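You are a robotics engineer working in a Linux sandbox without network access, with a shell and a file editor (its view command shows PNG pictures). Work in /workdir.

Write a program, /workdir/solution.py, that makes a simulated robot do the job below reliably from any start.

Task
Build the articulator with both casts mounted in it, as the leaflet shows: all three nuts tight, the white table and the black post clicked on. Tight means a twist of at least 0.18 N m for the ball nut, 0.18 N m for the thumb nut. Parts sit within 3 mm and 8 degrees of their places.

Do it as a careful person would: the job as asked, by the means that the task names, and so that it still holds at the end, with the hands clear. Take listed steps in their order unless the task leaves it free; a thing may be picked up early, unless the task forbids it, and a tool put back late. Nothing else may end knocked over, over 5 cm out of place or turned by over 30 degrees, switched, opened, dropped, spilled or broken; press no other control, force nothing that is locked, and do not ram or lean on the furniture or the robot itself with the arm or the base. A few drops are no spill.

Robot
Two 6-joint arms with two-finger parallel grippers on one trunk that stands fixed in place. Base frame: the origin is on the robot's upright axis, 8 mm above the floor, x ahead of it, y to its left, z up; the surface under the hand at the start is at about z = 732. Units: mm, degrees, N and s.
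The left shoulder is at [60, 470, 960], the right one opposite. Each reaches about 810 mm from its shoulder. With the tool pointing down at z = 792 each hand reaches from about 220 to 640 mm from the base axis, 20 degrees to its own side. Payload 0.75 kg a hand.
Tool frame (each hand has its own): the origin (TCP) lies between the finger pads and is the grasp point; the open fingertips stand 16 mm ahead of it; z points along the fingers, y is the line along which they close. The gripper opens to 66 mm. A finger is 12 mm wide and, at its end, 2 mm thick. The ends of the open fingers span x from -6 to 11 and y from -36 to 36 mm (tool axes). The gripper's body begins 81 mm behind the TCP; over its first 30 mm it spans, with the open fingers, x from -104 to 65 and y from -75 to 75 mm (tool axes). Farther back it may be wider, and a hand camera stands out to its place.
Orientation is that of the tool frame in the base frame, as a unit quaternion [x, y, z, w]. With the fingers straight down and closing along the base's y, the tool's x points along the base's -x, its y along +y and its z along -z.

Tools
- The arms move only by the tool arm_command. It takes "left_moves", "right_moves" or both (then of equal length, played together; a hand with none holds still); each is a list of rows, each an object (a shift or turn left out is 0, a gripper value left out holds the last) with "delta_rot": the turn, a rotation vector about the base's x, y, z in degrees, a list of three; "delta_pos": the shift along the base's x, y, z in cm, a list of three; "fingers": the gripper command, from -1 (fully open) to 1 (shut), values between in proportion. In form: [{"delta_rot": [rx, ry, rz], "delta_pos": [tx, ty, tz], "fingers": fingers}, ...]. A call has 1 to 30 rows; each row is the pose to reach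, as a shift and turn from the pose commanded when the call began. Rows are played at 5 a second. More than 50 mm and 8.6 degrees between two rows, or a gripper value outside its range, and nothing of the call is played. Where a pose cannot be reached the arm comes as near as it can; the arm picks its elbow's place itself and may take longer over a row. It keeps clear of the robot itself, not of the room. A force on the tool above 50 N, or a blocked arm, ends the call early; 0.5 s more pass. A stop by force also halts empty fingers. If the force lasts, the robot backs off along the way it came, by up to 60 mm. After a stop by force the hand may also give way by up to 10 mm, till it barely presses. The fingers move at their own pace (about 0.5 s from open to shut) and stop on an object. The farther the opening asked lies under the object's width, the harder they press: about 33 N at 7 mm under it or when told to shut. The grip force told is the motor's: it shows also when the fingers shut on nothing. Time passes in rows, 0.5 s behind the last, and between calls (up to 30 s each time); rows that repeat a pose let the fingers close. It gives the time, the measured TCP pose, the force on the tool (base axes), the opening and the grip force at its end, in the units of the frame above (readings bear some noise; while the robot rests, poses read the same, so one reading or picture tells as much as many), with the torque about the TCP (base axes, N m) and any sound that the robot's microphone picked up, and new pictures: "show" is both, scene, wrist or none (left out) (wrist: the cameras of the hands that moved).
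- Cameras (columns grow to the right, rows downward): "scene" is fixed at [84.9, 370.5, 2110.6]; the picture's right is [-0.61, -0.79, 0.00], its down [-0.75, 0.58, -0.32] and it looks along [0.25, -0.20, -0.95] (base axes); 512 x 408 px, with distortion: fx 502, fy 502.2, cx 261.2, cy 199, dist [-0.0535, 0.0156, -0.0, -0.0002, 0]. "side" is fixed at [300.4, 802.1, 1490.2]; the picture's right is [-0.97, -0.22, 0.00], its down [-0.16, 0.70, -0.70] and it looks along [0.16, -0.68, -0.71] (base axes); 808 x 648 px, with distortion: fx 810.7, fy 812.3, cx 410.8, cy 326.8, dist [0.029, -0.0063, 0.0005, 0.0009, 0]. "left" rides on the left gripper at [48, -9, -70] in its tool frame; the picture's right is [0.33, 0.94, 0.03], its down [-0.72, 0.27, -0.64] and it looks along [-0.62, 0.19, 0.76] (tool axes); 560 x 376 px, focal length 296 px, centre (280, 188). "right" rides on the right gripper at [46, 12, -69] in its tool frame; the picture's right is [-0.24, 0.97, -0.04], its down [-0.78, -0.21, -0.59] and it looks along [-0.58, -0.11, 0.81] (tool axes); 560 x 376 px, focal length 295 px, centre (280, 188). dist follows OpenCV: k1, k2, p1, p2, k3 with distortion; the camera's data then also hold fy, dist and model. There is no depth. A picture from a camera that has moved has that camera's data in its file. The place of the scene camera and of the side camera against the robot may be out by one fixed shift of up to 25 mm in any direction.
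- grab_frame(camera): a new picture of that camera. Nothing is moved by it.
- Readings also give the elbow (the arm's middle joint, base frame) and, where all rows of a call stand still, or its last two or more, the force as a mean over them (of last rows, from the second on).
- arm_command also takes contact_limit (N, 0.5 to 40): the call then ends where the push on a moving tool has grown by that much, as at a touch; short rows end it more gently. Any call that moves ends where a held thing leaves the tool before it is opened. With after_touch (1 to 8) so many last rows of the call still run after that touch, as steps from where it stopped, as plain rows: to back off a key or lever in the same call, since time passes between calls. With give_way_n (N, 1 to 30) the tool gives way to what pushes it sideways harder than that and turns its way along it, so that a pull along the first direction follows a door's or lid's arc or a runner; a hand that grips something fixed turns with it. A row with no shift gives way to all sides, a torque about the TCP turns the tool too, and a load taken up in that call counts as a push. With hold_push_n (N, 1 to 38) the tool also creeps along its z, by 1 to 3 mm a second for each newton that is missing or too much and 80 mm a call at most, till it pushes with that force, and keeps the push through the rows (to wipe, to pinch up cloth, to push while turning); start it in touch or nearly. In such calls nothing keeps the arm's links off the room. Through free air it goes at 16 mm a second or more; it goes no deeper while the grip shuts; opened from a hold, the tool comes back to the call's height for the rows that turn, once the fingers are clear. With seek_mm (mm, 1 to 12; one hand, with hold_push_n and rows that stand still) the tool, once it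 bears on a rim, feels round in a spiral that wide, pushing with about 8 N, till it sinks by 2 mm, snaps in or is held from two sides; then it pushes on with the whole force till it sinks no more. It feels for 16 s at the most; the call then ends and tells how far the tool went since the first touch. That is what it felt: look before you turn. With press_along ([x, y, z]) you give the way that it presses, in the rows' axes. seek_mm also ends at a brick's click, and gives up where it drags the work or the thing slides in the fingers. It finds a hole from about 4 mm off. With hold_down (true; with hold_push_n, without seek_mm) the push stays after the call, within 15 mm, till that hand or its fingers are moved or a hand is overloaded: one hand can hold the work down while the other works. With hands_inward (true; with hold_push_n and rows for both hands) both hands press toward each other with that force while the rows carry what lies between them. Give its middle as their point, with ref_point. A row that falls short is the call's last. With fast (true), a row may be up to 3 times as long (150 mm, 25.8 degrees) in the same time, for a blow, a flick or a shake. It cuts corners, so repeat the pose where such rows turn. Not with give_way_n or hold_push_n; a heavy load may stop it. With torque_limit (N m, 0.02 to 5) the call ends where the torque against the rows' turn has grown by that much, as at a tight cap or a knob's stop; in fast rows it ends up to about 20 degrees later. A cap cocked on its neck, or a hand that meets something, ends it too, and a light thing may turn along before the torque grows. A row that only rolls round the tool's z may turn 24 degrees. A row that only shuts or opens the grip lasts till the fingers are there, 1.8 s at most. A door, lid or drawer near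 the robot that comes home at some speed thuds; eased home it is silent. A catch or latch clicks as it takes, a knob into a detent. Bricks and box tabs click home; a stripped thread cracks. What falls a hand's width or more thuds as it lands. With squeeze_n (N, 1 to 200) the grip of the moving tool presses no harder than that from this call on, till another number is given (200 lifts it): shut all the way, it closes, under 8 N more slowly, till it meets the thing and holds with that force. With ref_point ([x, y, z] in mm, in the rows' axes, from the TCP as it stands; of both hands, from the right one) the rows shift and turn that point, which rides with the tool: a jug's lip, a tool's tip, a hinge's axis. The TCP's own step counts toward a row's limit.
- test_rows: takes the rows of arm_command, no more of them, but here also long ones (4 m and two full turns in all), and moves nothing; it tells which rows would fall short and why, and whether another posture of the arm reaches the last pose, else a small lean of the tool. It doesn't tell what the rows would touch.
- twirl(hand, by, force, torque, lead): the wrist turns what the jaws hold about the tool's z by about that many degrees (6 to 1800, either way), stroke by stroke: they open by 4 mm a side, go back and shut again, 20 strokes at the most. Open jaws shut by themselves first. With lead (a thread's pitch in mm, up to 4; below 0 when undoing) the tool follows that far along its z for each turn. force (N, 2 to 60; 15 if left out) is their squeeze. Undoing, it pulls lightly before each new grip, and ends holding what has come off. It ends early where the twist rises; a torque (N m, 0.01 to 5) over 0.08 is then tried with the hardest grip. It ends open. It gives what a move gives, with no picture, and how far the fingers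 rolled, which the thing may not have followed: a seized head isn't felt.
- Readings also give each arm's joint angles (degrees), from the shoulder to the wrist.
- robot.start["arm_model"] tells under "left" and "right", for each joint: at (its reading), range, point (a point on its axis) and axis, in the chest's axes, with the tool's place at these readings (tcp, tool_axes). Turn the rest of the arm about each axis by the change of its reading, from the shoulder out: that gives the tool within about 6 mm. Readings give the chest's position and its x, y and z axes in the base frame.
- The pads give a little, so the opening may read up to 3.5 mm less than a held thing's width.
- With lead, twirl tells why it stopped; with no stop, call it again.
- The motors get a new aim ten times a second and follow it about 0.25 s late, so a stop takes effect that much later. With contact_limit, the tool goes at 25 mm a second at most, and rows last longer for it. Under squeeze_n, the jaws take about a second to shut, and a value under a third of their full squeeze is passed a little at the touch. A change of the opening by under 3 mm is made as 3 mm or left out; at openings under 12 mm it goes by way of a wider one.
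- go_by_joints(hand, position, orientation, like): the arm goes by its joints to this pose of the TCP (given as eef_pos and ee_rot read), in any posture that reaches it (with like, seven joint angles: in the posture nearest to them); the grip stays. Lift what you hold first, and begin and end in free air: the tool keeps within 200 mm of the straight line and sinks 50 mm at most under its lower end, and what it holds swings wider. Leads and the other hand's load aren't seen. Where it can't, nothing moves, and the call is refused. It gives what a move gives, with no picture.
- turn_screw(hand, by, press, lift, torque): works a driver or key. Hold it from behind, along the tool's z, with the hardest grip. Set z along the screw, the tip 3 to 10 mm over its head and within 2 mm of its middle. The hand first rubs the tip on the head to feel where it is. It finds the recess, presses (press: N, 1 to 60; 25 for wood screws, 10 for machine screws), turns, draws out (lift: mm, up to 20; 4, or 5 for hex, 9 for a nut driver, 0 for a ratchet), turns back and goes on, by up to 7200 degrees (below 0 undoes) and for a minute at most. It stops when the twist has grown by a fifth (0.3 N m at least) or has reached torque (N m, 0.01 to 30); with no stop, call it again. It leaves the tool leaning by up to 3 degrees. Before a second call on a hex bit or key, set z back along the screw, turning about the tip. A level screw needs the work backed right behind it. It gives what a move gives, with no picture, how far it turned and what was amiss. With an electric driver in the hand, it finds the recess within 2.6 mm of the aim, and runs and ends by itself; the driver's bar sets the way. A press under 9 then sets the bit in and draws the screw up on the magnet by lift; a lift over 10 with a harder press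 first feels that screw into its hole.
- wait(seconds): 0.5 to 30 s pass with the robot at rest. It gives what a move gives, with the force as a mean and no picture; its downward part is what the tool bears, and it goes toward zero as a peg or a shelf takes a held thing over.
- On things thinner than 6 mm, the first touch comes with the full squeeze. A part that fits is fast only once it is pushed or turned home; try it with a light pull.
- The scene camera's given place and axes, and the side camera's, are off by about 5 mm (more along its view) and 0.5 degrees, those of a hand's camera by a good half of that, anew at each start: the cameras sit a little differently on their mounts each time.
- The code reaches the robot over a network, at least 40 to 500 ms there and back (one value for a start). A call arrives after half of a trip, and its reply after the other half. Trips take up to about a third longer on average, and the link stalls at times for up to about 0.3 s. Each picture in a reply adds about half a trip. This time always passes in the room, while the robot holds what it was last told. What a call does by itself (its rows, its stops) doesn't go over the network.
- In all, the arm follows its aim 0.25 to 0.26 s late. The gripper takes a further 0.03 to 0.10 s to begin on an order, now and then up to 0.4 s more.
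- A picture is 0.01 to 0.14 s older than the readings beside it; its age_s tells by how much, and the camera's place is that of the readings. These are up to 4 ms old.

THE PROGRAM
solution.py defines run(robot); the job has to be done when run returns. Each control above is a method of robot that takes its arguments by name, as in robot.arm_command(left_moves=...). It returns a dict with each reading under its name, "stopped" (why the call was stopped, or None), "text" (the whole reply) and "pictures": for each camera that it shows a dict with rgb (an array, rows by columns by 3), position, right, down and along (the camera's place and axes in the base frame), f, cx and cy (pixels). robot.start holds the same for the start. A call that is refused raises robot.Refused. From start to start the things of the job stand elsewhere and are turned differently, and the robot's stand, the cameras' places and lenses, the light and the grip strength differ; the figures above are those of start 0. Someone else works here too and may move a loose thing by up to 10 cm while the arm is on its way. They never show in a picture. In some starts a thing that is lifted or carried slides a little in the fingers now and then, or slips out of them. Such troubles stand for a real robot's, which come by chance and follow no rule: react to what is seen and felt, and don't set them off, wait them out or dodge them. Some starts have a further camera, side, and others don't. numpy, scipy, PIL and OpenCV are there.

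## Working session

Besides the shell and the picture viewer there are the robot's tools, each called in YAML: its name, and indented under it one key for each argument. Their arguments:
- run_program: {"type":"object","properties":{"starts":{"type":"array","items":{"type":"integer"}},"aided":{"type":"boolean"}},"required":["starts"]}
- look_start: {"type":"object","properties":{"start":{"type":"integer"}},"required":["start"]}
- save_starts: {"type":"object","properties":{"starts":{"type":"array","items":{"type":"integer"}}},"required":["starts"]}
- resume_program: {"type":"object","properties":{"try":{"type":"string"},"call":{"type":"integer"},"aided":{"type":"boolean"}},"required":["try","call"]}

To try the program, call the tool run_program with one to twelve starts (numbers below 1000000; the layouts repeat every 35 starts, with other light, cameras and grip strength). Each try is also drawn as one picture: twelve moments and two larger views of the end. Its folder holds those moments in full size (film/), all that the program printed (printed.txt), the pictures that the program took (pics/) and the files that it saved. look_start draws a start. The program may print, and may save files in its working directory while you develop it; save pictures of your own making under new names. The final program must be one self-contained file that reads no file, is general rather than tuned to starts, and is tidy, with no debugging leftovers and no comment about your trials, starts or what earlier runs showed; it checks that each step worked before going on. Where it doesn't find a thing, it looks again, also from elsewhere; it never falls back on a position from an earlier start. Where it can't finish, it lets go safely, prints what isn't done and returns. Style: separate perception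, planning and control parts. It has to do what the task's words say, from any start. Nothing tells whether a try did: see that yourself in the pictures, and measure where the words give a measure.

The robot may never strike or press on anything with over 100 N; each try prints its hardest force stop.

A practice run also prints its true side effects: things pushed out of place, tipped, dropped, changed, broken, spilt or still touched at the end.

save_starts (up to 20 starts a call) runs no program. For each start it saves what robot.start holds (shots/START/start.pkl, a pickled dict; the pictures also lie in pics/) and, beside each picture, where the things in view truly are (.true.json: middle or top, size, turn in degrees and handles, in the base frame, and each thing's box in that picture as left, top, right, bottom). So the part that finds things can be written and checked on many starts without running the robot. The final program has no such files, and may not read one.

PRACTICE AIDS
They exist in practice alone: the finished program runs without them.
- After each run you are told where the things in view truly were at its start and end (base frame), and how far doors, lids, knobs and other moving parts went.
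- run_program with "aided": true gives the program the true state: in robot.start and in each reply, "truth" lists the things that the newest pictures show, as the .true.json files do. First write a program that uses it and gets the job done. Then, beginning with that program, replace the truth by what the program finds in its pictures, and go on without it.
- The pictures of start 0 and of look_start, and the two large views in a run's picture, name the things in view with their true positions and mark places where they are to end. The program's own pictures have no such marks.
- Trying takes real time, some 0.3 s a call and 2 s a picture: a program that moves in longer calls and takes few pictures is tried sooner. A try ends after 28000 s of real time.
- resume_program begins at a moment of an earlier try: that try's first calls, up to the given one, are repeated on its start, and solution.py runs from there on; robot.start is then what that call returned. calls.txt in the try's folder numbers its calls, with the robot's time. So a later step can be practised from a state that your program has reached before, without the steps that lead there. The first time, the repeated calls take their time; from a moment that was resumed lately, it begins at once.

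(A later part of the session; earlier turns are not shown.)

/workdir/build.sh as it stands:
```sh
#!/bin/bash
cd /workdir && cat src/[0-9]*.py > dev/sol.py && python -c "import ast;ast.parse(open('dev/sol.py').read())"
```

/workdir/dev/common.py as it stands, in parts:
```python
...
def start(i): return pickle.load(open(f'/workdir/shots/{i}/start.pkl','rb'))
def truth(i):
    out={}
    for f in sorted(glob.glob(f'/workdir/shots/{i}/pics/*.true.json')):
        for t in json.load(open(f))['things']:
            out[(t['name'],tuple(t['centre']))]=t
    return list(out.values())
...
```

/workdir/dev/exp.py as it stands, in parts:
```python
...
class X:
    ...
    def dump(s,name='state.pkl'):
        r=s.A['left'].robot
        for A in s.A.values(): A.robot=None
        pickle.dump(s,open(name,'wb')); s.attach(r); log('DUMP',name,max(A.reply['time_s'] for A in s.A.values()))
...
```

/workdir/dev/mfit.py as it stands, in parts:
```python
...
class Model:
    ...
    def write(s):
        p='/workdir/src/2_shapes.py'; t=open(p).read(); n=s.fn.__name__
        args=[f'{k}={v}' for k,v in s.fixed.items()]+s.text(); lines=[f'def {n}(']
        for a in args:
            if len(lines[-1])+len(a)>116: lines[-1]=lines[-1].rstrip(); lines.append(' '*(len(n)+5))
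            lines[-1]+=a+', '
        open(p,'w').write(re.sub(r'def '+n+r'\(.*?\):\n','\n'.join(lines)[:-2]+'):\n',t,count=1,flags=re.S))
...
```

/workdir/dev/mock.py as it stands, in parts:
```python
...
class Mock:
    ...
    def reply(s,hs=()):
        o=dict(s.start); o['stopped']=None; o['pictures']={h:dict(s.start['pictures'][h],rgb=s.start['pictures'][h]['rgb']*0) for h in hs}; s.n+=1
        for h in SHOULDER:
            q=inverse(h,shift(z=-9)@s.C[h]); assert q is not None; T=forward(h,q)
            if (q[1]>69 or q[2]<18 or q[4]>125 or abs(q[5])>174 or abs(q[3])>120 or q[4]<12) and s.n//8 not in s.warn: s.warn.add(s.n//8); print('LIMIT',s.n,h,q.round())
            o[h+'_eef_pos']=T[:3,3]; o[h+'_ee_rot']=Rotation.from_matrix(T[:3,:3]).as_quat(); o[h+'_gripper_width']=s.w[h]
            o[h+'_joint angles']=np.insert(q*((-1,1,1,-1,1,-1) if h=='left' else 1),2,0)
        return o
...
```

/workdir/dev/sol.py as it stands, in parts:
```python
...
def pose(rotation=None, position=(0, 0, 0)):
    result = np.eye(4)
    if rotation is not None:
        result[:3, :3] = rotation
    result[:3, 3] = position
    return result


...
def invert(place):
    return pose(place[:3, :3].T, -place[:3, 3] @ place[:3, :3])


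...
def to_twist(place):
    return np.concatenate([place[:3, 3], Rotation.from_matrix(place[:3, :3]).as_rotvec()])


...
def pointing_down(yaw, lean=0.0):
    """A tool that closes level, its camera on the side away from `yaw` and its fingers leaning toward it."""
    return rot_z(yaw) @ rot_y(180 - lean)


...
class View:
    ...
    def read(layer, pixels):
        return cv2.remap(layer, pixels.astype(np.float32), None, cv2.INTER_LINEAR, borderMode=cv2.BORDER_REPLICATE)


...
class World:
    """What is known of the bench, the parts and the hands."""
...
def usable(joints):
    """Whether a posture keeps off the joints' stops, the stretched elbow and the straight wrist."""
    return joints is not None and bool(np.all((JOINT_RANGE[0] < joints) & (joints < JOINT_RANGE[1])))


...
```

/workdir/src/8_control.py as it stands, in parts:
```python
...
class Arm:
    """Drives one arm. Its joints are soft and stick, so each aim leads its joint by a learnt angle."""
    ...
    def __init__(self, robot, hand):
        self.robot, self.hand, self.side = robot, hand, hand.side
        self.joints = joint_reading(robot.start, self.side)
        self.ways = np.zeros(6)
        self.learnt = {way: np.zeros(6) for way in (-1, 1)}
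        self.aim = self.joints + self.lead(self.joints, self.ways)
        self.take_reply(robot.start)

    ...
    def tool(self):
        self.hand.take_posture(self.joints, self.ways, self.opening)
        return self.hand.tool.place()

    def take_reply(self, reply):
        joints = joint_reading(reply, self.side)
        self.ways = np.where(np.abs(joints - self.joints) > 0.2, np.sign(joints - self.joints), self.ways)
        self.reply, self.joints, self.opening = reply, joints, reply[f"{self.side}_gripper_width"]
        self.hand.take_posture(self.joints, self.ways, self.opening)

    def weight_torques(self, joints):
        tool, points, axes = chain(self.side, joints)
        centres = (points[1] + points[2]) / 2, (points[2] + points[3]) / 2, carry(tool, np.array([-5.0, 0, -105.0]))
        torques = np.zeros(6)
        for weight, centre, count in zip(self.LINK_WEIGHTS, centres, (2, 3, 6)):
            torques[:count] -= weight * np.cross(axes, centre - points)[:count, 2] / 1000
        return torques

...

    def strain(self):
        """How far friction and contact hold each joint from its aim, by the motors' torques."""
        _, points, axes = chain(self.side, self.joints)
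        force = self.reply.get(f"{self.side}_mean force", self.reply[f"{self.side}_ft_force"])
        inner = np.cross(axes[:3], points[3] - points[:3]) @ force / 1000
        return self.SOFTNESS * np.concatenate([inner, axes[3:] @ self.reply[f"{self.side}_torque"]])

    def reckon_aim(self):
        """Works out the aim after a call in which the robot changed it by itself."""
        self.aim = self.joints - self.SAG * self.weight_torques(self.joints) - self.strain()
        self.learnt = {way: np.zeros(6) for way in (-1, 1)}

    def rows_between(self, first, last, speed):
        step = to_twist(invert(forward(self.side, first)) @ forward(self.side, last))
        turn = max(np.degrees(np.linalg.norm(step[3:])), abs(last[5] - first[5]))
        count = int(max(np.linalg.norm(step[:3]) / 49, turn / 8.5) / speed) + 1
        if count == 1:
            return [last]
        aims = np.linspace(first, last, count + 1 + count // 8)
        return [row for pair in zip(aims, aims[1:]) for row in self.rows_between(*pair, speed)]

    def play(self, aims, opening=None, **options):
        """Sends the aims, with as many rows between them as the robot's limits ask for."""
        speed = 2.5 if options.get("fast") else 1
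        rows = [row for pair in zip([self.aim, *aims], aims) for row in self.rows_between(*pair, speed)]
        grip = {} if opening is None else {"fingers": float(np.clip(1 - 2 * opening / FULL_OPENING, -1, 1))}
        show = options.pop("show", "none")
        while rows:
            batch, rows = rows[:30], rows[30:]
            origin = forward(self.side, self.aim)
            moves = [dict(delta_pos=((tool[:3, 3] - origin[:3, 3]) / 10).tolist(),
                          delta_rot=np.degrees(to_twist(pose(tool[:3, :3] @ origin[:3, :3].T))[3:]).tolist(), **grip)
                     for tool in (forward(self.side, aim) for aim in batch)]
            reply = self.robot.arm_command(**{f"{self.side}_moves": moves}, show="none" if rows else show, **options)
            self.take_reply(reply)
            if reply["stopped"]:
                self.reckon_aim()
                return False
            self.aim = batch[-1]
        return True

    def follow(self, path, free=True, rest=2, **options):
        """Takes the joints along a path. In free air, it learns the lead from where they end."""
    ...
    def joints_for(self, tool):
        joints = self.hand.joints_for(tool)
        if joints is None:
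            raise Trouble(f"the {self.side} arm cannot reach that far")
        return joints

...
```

View /workdir/start0/pics/000_side.png

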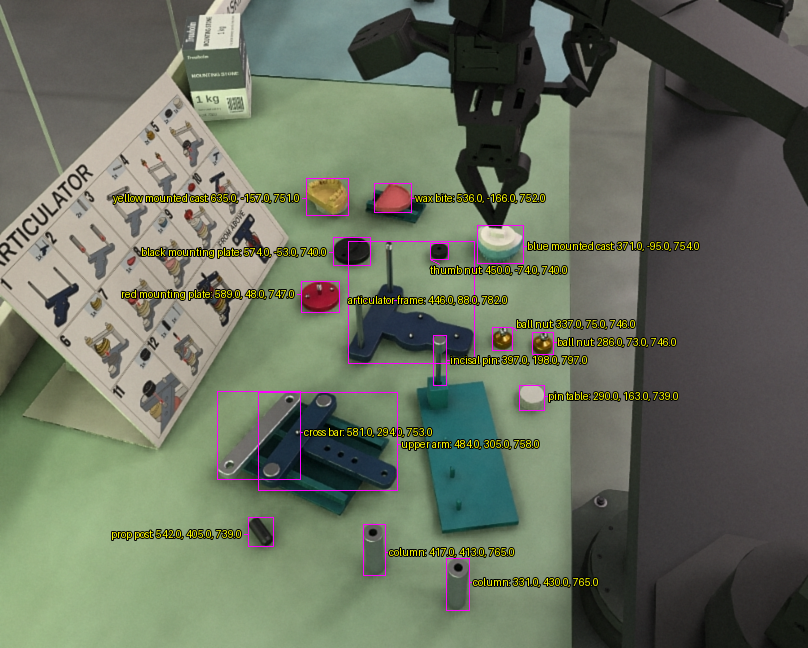

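View /workdir/start0/pics/000_scene.png

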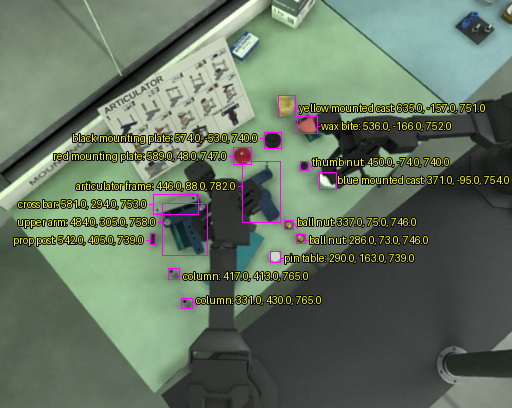

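```bash
cd /workdir; ls -la view | head -40; cat dev/reach.py | head -50; cat dev/maps.py
```

```text
total 8028
drwxr-xr-x 2 agent agent    4096 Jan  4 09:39 .
drwxr-xr-x 9 agent agent    4096 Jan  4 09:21 ..
-rw-r--r-- 1 agent agent   86426 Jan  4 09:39 a.png
-rw-r--r-- 1 agent agent  626112 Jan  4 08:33 b.png
-rw-r--r-- 1 agent agent 2447869 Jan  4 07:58 g0.png
-rw-r--r-- 1 agent agent 2532144 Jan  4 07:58 g1.png
-rw-r--r-- 1 agent agent 2509568 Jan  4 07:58 g2.png
from exp import *
import common
def ok(h,p,yaw,lean,tilt):
    R=pointing_down(yaw,lean)@rot_x(tilt); q=inverse(h,pose(R,p-R@FINGERTIP))
    return q is not None and q[1]<69 and q[2]>26 and 14<q[4]<123 and abs(q[3])<130
for name,dyaw,z in (('yellow mounted cast',0,13),('blue mounted cast',0,14),('wax bite',0,2),('cross bar',0,2),('upper arm',90,2),('prop post',0,3),('black mounting plate',None,2),('red mounting plate',None,2),('ball nut',None,2),('thumb nut',None,5),('pin table',None,3),('column',None,45),('incisal pin',None,97)):
    out=[]; hands={'l':0,'r':0,'lr':0,'':0}
    for i in range(35):
        for t in common.truth(i):
            if t['name']!=name: continue
            p=np.array(t['centre'])+(0,0,z-t['size'][2]/2)
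            Y=lambda h:[heading(p-SHOULDER[h])] if dyaw is None else [t['yaw']+dyaw,t['yaw']+dyaw+180]
            c=[(abs(tl),l,h[0]) for h in SHOULDER for y in Y(h) for l in range(0,46,5) for tl in range(-40,41,5) if ok(h,p,y,l,tl)]
            hands[''.join(sorted({k[2] for k in c if k[0]==0 and k[1]<=30}))]+=1
            b=min(c) if c else None
            if b is None or b[0] or b[1]>15: out.append(f'{i}:{b}'.replace(' ','').replace("'",''))
    print(name,hands,*out)
a=common.start(0)['arm_model']['left']; print([j['range'] for j in a['joints']] if 'joints' in a else a)
from common import *
from kin import *
def proj(p,X):
    R=np.array([p['right'],p['down'],p['along']]); K=np.array([[p['f'],0,p['cx']],[0,p.get('fy',p['f']),p['cy']],[0,0,1]])
    return cv2.projectPoints((X-p['position'])@R.T,np.zeros(3),np.zeros(3),K,p.get('dist',np.zeros(5)))[0][:,0]
k=3.0
xs=np.arange(850,120,-k); ys=np.arange(580,-580,-k)
G=np.stack(np.meshgrid(xs,ys,[745.],indexing='ij'),-1).reshape(-1,3)
ims=[]
px=lambda x,y:(int((580-y)/k),int((850-x)/k))
for i in range(35):
    s=start(i); O=[]
    for c in('scene','side'):
        p=s['pictures'][c]; u=proj(p,G).reshape(len(xs),len(ys),2).astype(np.float32)
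        O.append(cv2.remap(p['rgb'],u,None,cv2.INTER_LINEAR))
    dark=cv2.dilate(cv2.morphologyEx(((O[0].max(2)<80)&(np.ptp(O[0],axis=2)<18)).astype(np.uint8),cv2.MORPH_OPEN,np.ones((9,9))),np.ones((5,5)))>0
    im=np.where((dark&(O[1].max(2)>0))[...,None],O[1],O[0]).copy()
    for y in(470,-470): cv2.circle(im,px(60,y),int(560/k),(255,255,255),1)
    ims.append(im)
save(grid(ims,5,1,list(range(35))),'a.png')
```

```bash
cd /workdir/dev; export OPENBLAS_NUM_THREADS=1; rm -f ../view/a.png; python maps.py; python - <<'E'
from common import *
import collections
D=collections.defaultdict(list)
for i in range(35):
    for t in truth(i): D[t['name']].append(t['centre'])
for k,v in D.items(): v=np.array(v); print(k,len(v),v.min(0),v.max(0))
print([('side' in start(i)['pictures'])*1 for i in range(35)])
print(np.array([np.r_[start(i)['left_eef_pos'],start(i)['right_eef_pos']] for i in range(0,35,3)]))
E
```

```text
articulator frame 35 [ 301. -198.  779.] [494. 129. 800.]
column 70 [ 211. -207.  763.] [648. 501. 793.]
cross bar 35 [482.  40. 751.] [663. 343. 770.]
black mounting plate 35 [ 212. -482.  739.] [583.   9. 757.]
yellow mounted cast 35 [ 220. -537.  749.] [644.  40. 768.]
wax bite 35 [ 264. -383.  751.] [625. -84. 769.]
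blue mounted cast 35 [ 245. -490.  752.] [724.  66. 771.]
red mounting plate 35 [ 205. -476.  745.] [687.  48. 764.]
upper arm 35 [381.  71. 756.] [546. 338. 776.]
incisal pin 35 [251. -31. 793.] [415. 303. 815.]
ball nut 70 [ 209. -173.  744.] [681. 456. 764.]
pin table 35 [231. -92. 738.] [660. 486. 762.]
thumb nut 35 [ 203. -208.  738.] [606. 377. 764.]
prop post 35 [ 210. -167.  738.] [661. 405. 761.]
[1, 1, 1, 1, 1, 1, 1, 1, 1, 1, 1, 1, 1, 1, 1, 1, 1, 1, 1, 1, 1, 1, 1, 1, 1, 1, 1, 1, 1, 1, 1, 1, 1, 1, 1]
[[ 341.8  241.9 1093.1  287.4  -39.8 1057. ]
 [ 357.5  216.9  999.2  278.3  -82.  1052.3]
 [ 336.6  314.6 1023.7  290.3   -4.6 1065.8]
 [ 346.2   70.   986.5  378.7 -327.8 1025.3]
 [ 260.4  128.9 1080.5  346.4  -73.1 1020.4]
 [ 281.5  216.1 1120.3  344.2  -81.8  989.4]
 [ 433.8  235.6  982.2  327.4 -135.4 1051.3]
 [ 318.1  156.9 1045.   340.1  -97.1 1001.9]
 [ 329.4  130.   986.9  328.2 -132.8 1033.8]
 [ 263.8  121.5 1071.   372.9 -188.8 1006.1]
 [ 315.4  162.7 1103.8  347.5  -65.2  991.6]
 [ 325.6  140.8  994.3  328.2 -133.  1012.7]]
```

View /workdir/view/a.png

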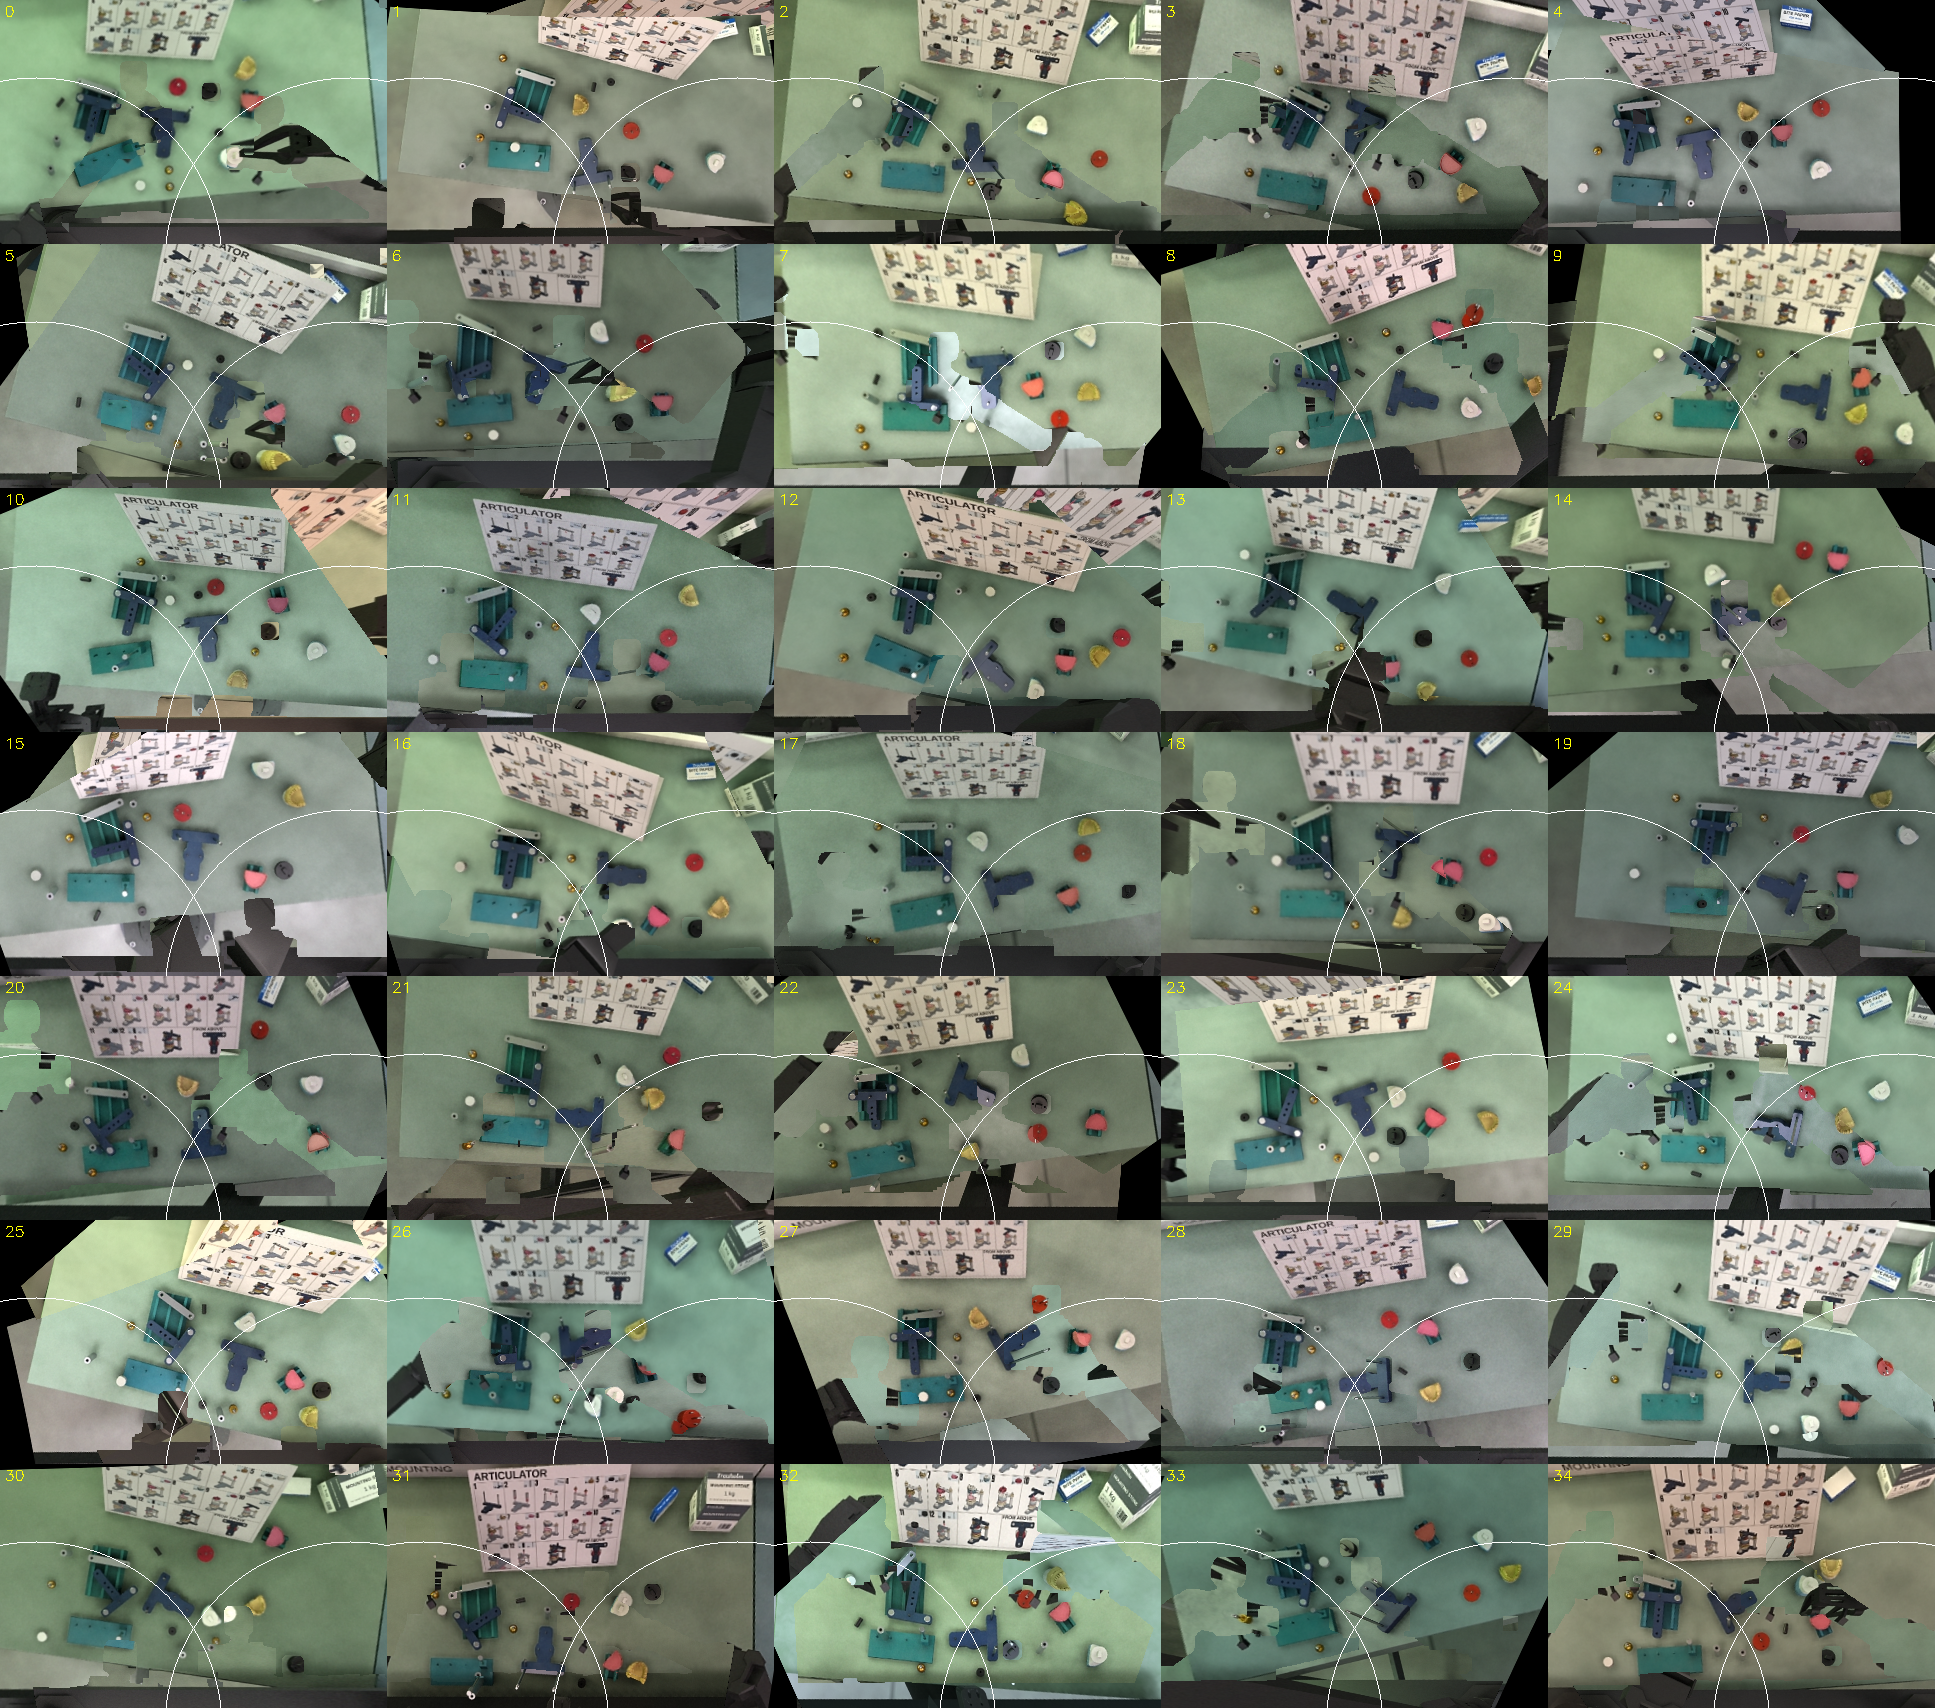

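```bash
cd /workdir; export OPENBLAS_NUM_THREADS=1; cp solution.py dev/e_tight.py
python - <<'E'
import re
s=open('src/8_control.py').read()
a=s.index('    def strain(self):'); b=s.index('    def rows_between')
s=s[:a]+'''    def slack_aim(self):
        """The aim with which the arm stays where it is and presses on nothing. A stop leaves it so."""
        return self.joints - self.SAG * self.weight_torques(self.joints)

'''+s[b:]
s=s.replace('''            self.take_reply(reply)
            if reply["stopped"]:
                self.reckon_aim()
                return False
''','''            for arm in (self, self.partner):
                arm.take_reply(reply)
                if reply["stopped"]:
                    arm.aim = arm.slack_aim()
            if reply["stopped"]:
                return False
''')
s=s.replace('''        self.robot, self.hand, self.side = robot, hand, hand.side
''','''        self.robot, self.hand, self.side, self.partner = robot, hand, hand.side, None
''')
open('src/8_control.py','w').write(s)
E
./build.sh
cat > solution.py <<'E'
import sys; sys.path.insert(0,'/workdir/dev')
from exp import *
SURVEY=((290,60,935,-15,-18),(440,60,930,-60,0),(490,200,950,5,-5),(360,220,930,55,-12),(300,270,960,-80,-22),(520,400,940,-50,-10),(330,450,935,5,-22))
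@safe
def run(robot):
    W=World(robot.start); A={h:Arm(robot,W.hands[h]) for h in W.hands}; A['left'].partner=A['right']; A['right'].partner=A['left']
    out=[]
    def go(a,G,**kw):
        q=a.joints_for(G); assert usable(q),q; n=int(max(np.linalg.norm(G[:3,3]-a.tool[:3,3])/40,np.linalg.norm(to_twist(invert(G)@a.tool)[3:])*57.3/7.5))+1
        a.follow(list(np.linspace(a.joints,q,n+1)[1:]),**kw)
    def keep(a): out.append((a.side,a.reply['pictures'][a.side],a.joints,a.ways,a.opening))
    for a in A.values(): keep(a)
    go(A['right'],pose(pointing_down(0),(300,-500,1000)))
    for h,m in (('left',1),('right',-1)):
        for x,y,z,yaw,lean in SURVEY[::m]:
            go(A[h],pose(pointing_down(m*yaw,lean),(x,m*y,z+10)),show='wrist',rest=3); keep(A[h])
    pickle.dump((robot.start,out),open('survey.pkl','wb'))
E
cd dev; python mock.py 0; cat /tmp/mock/log.txt
```

```text
ok 15 183cat: /tmp/mock/log.txt: No such file or directory
```

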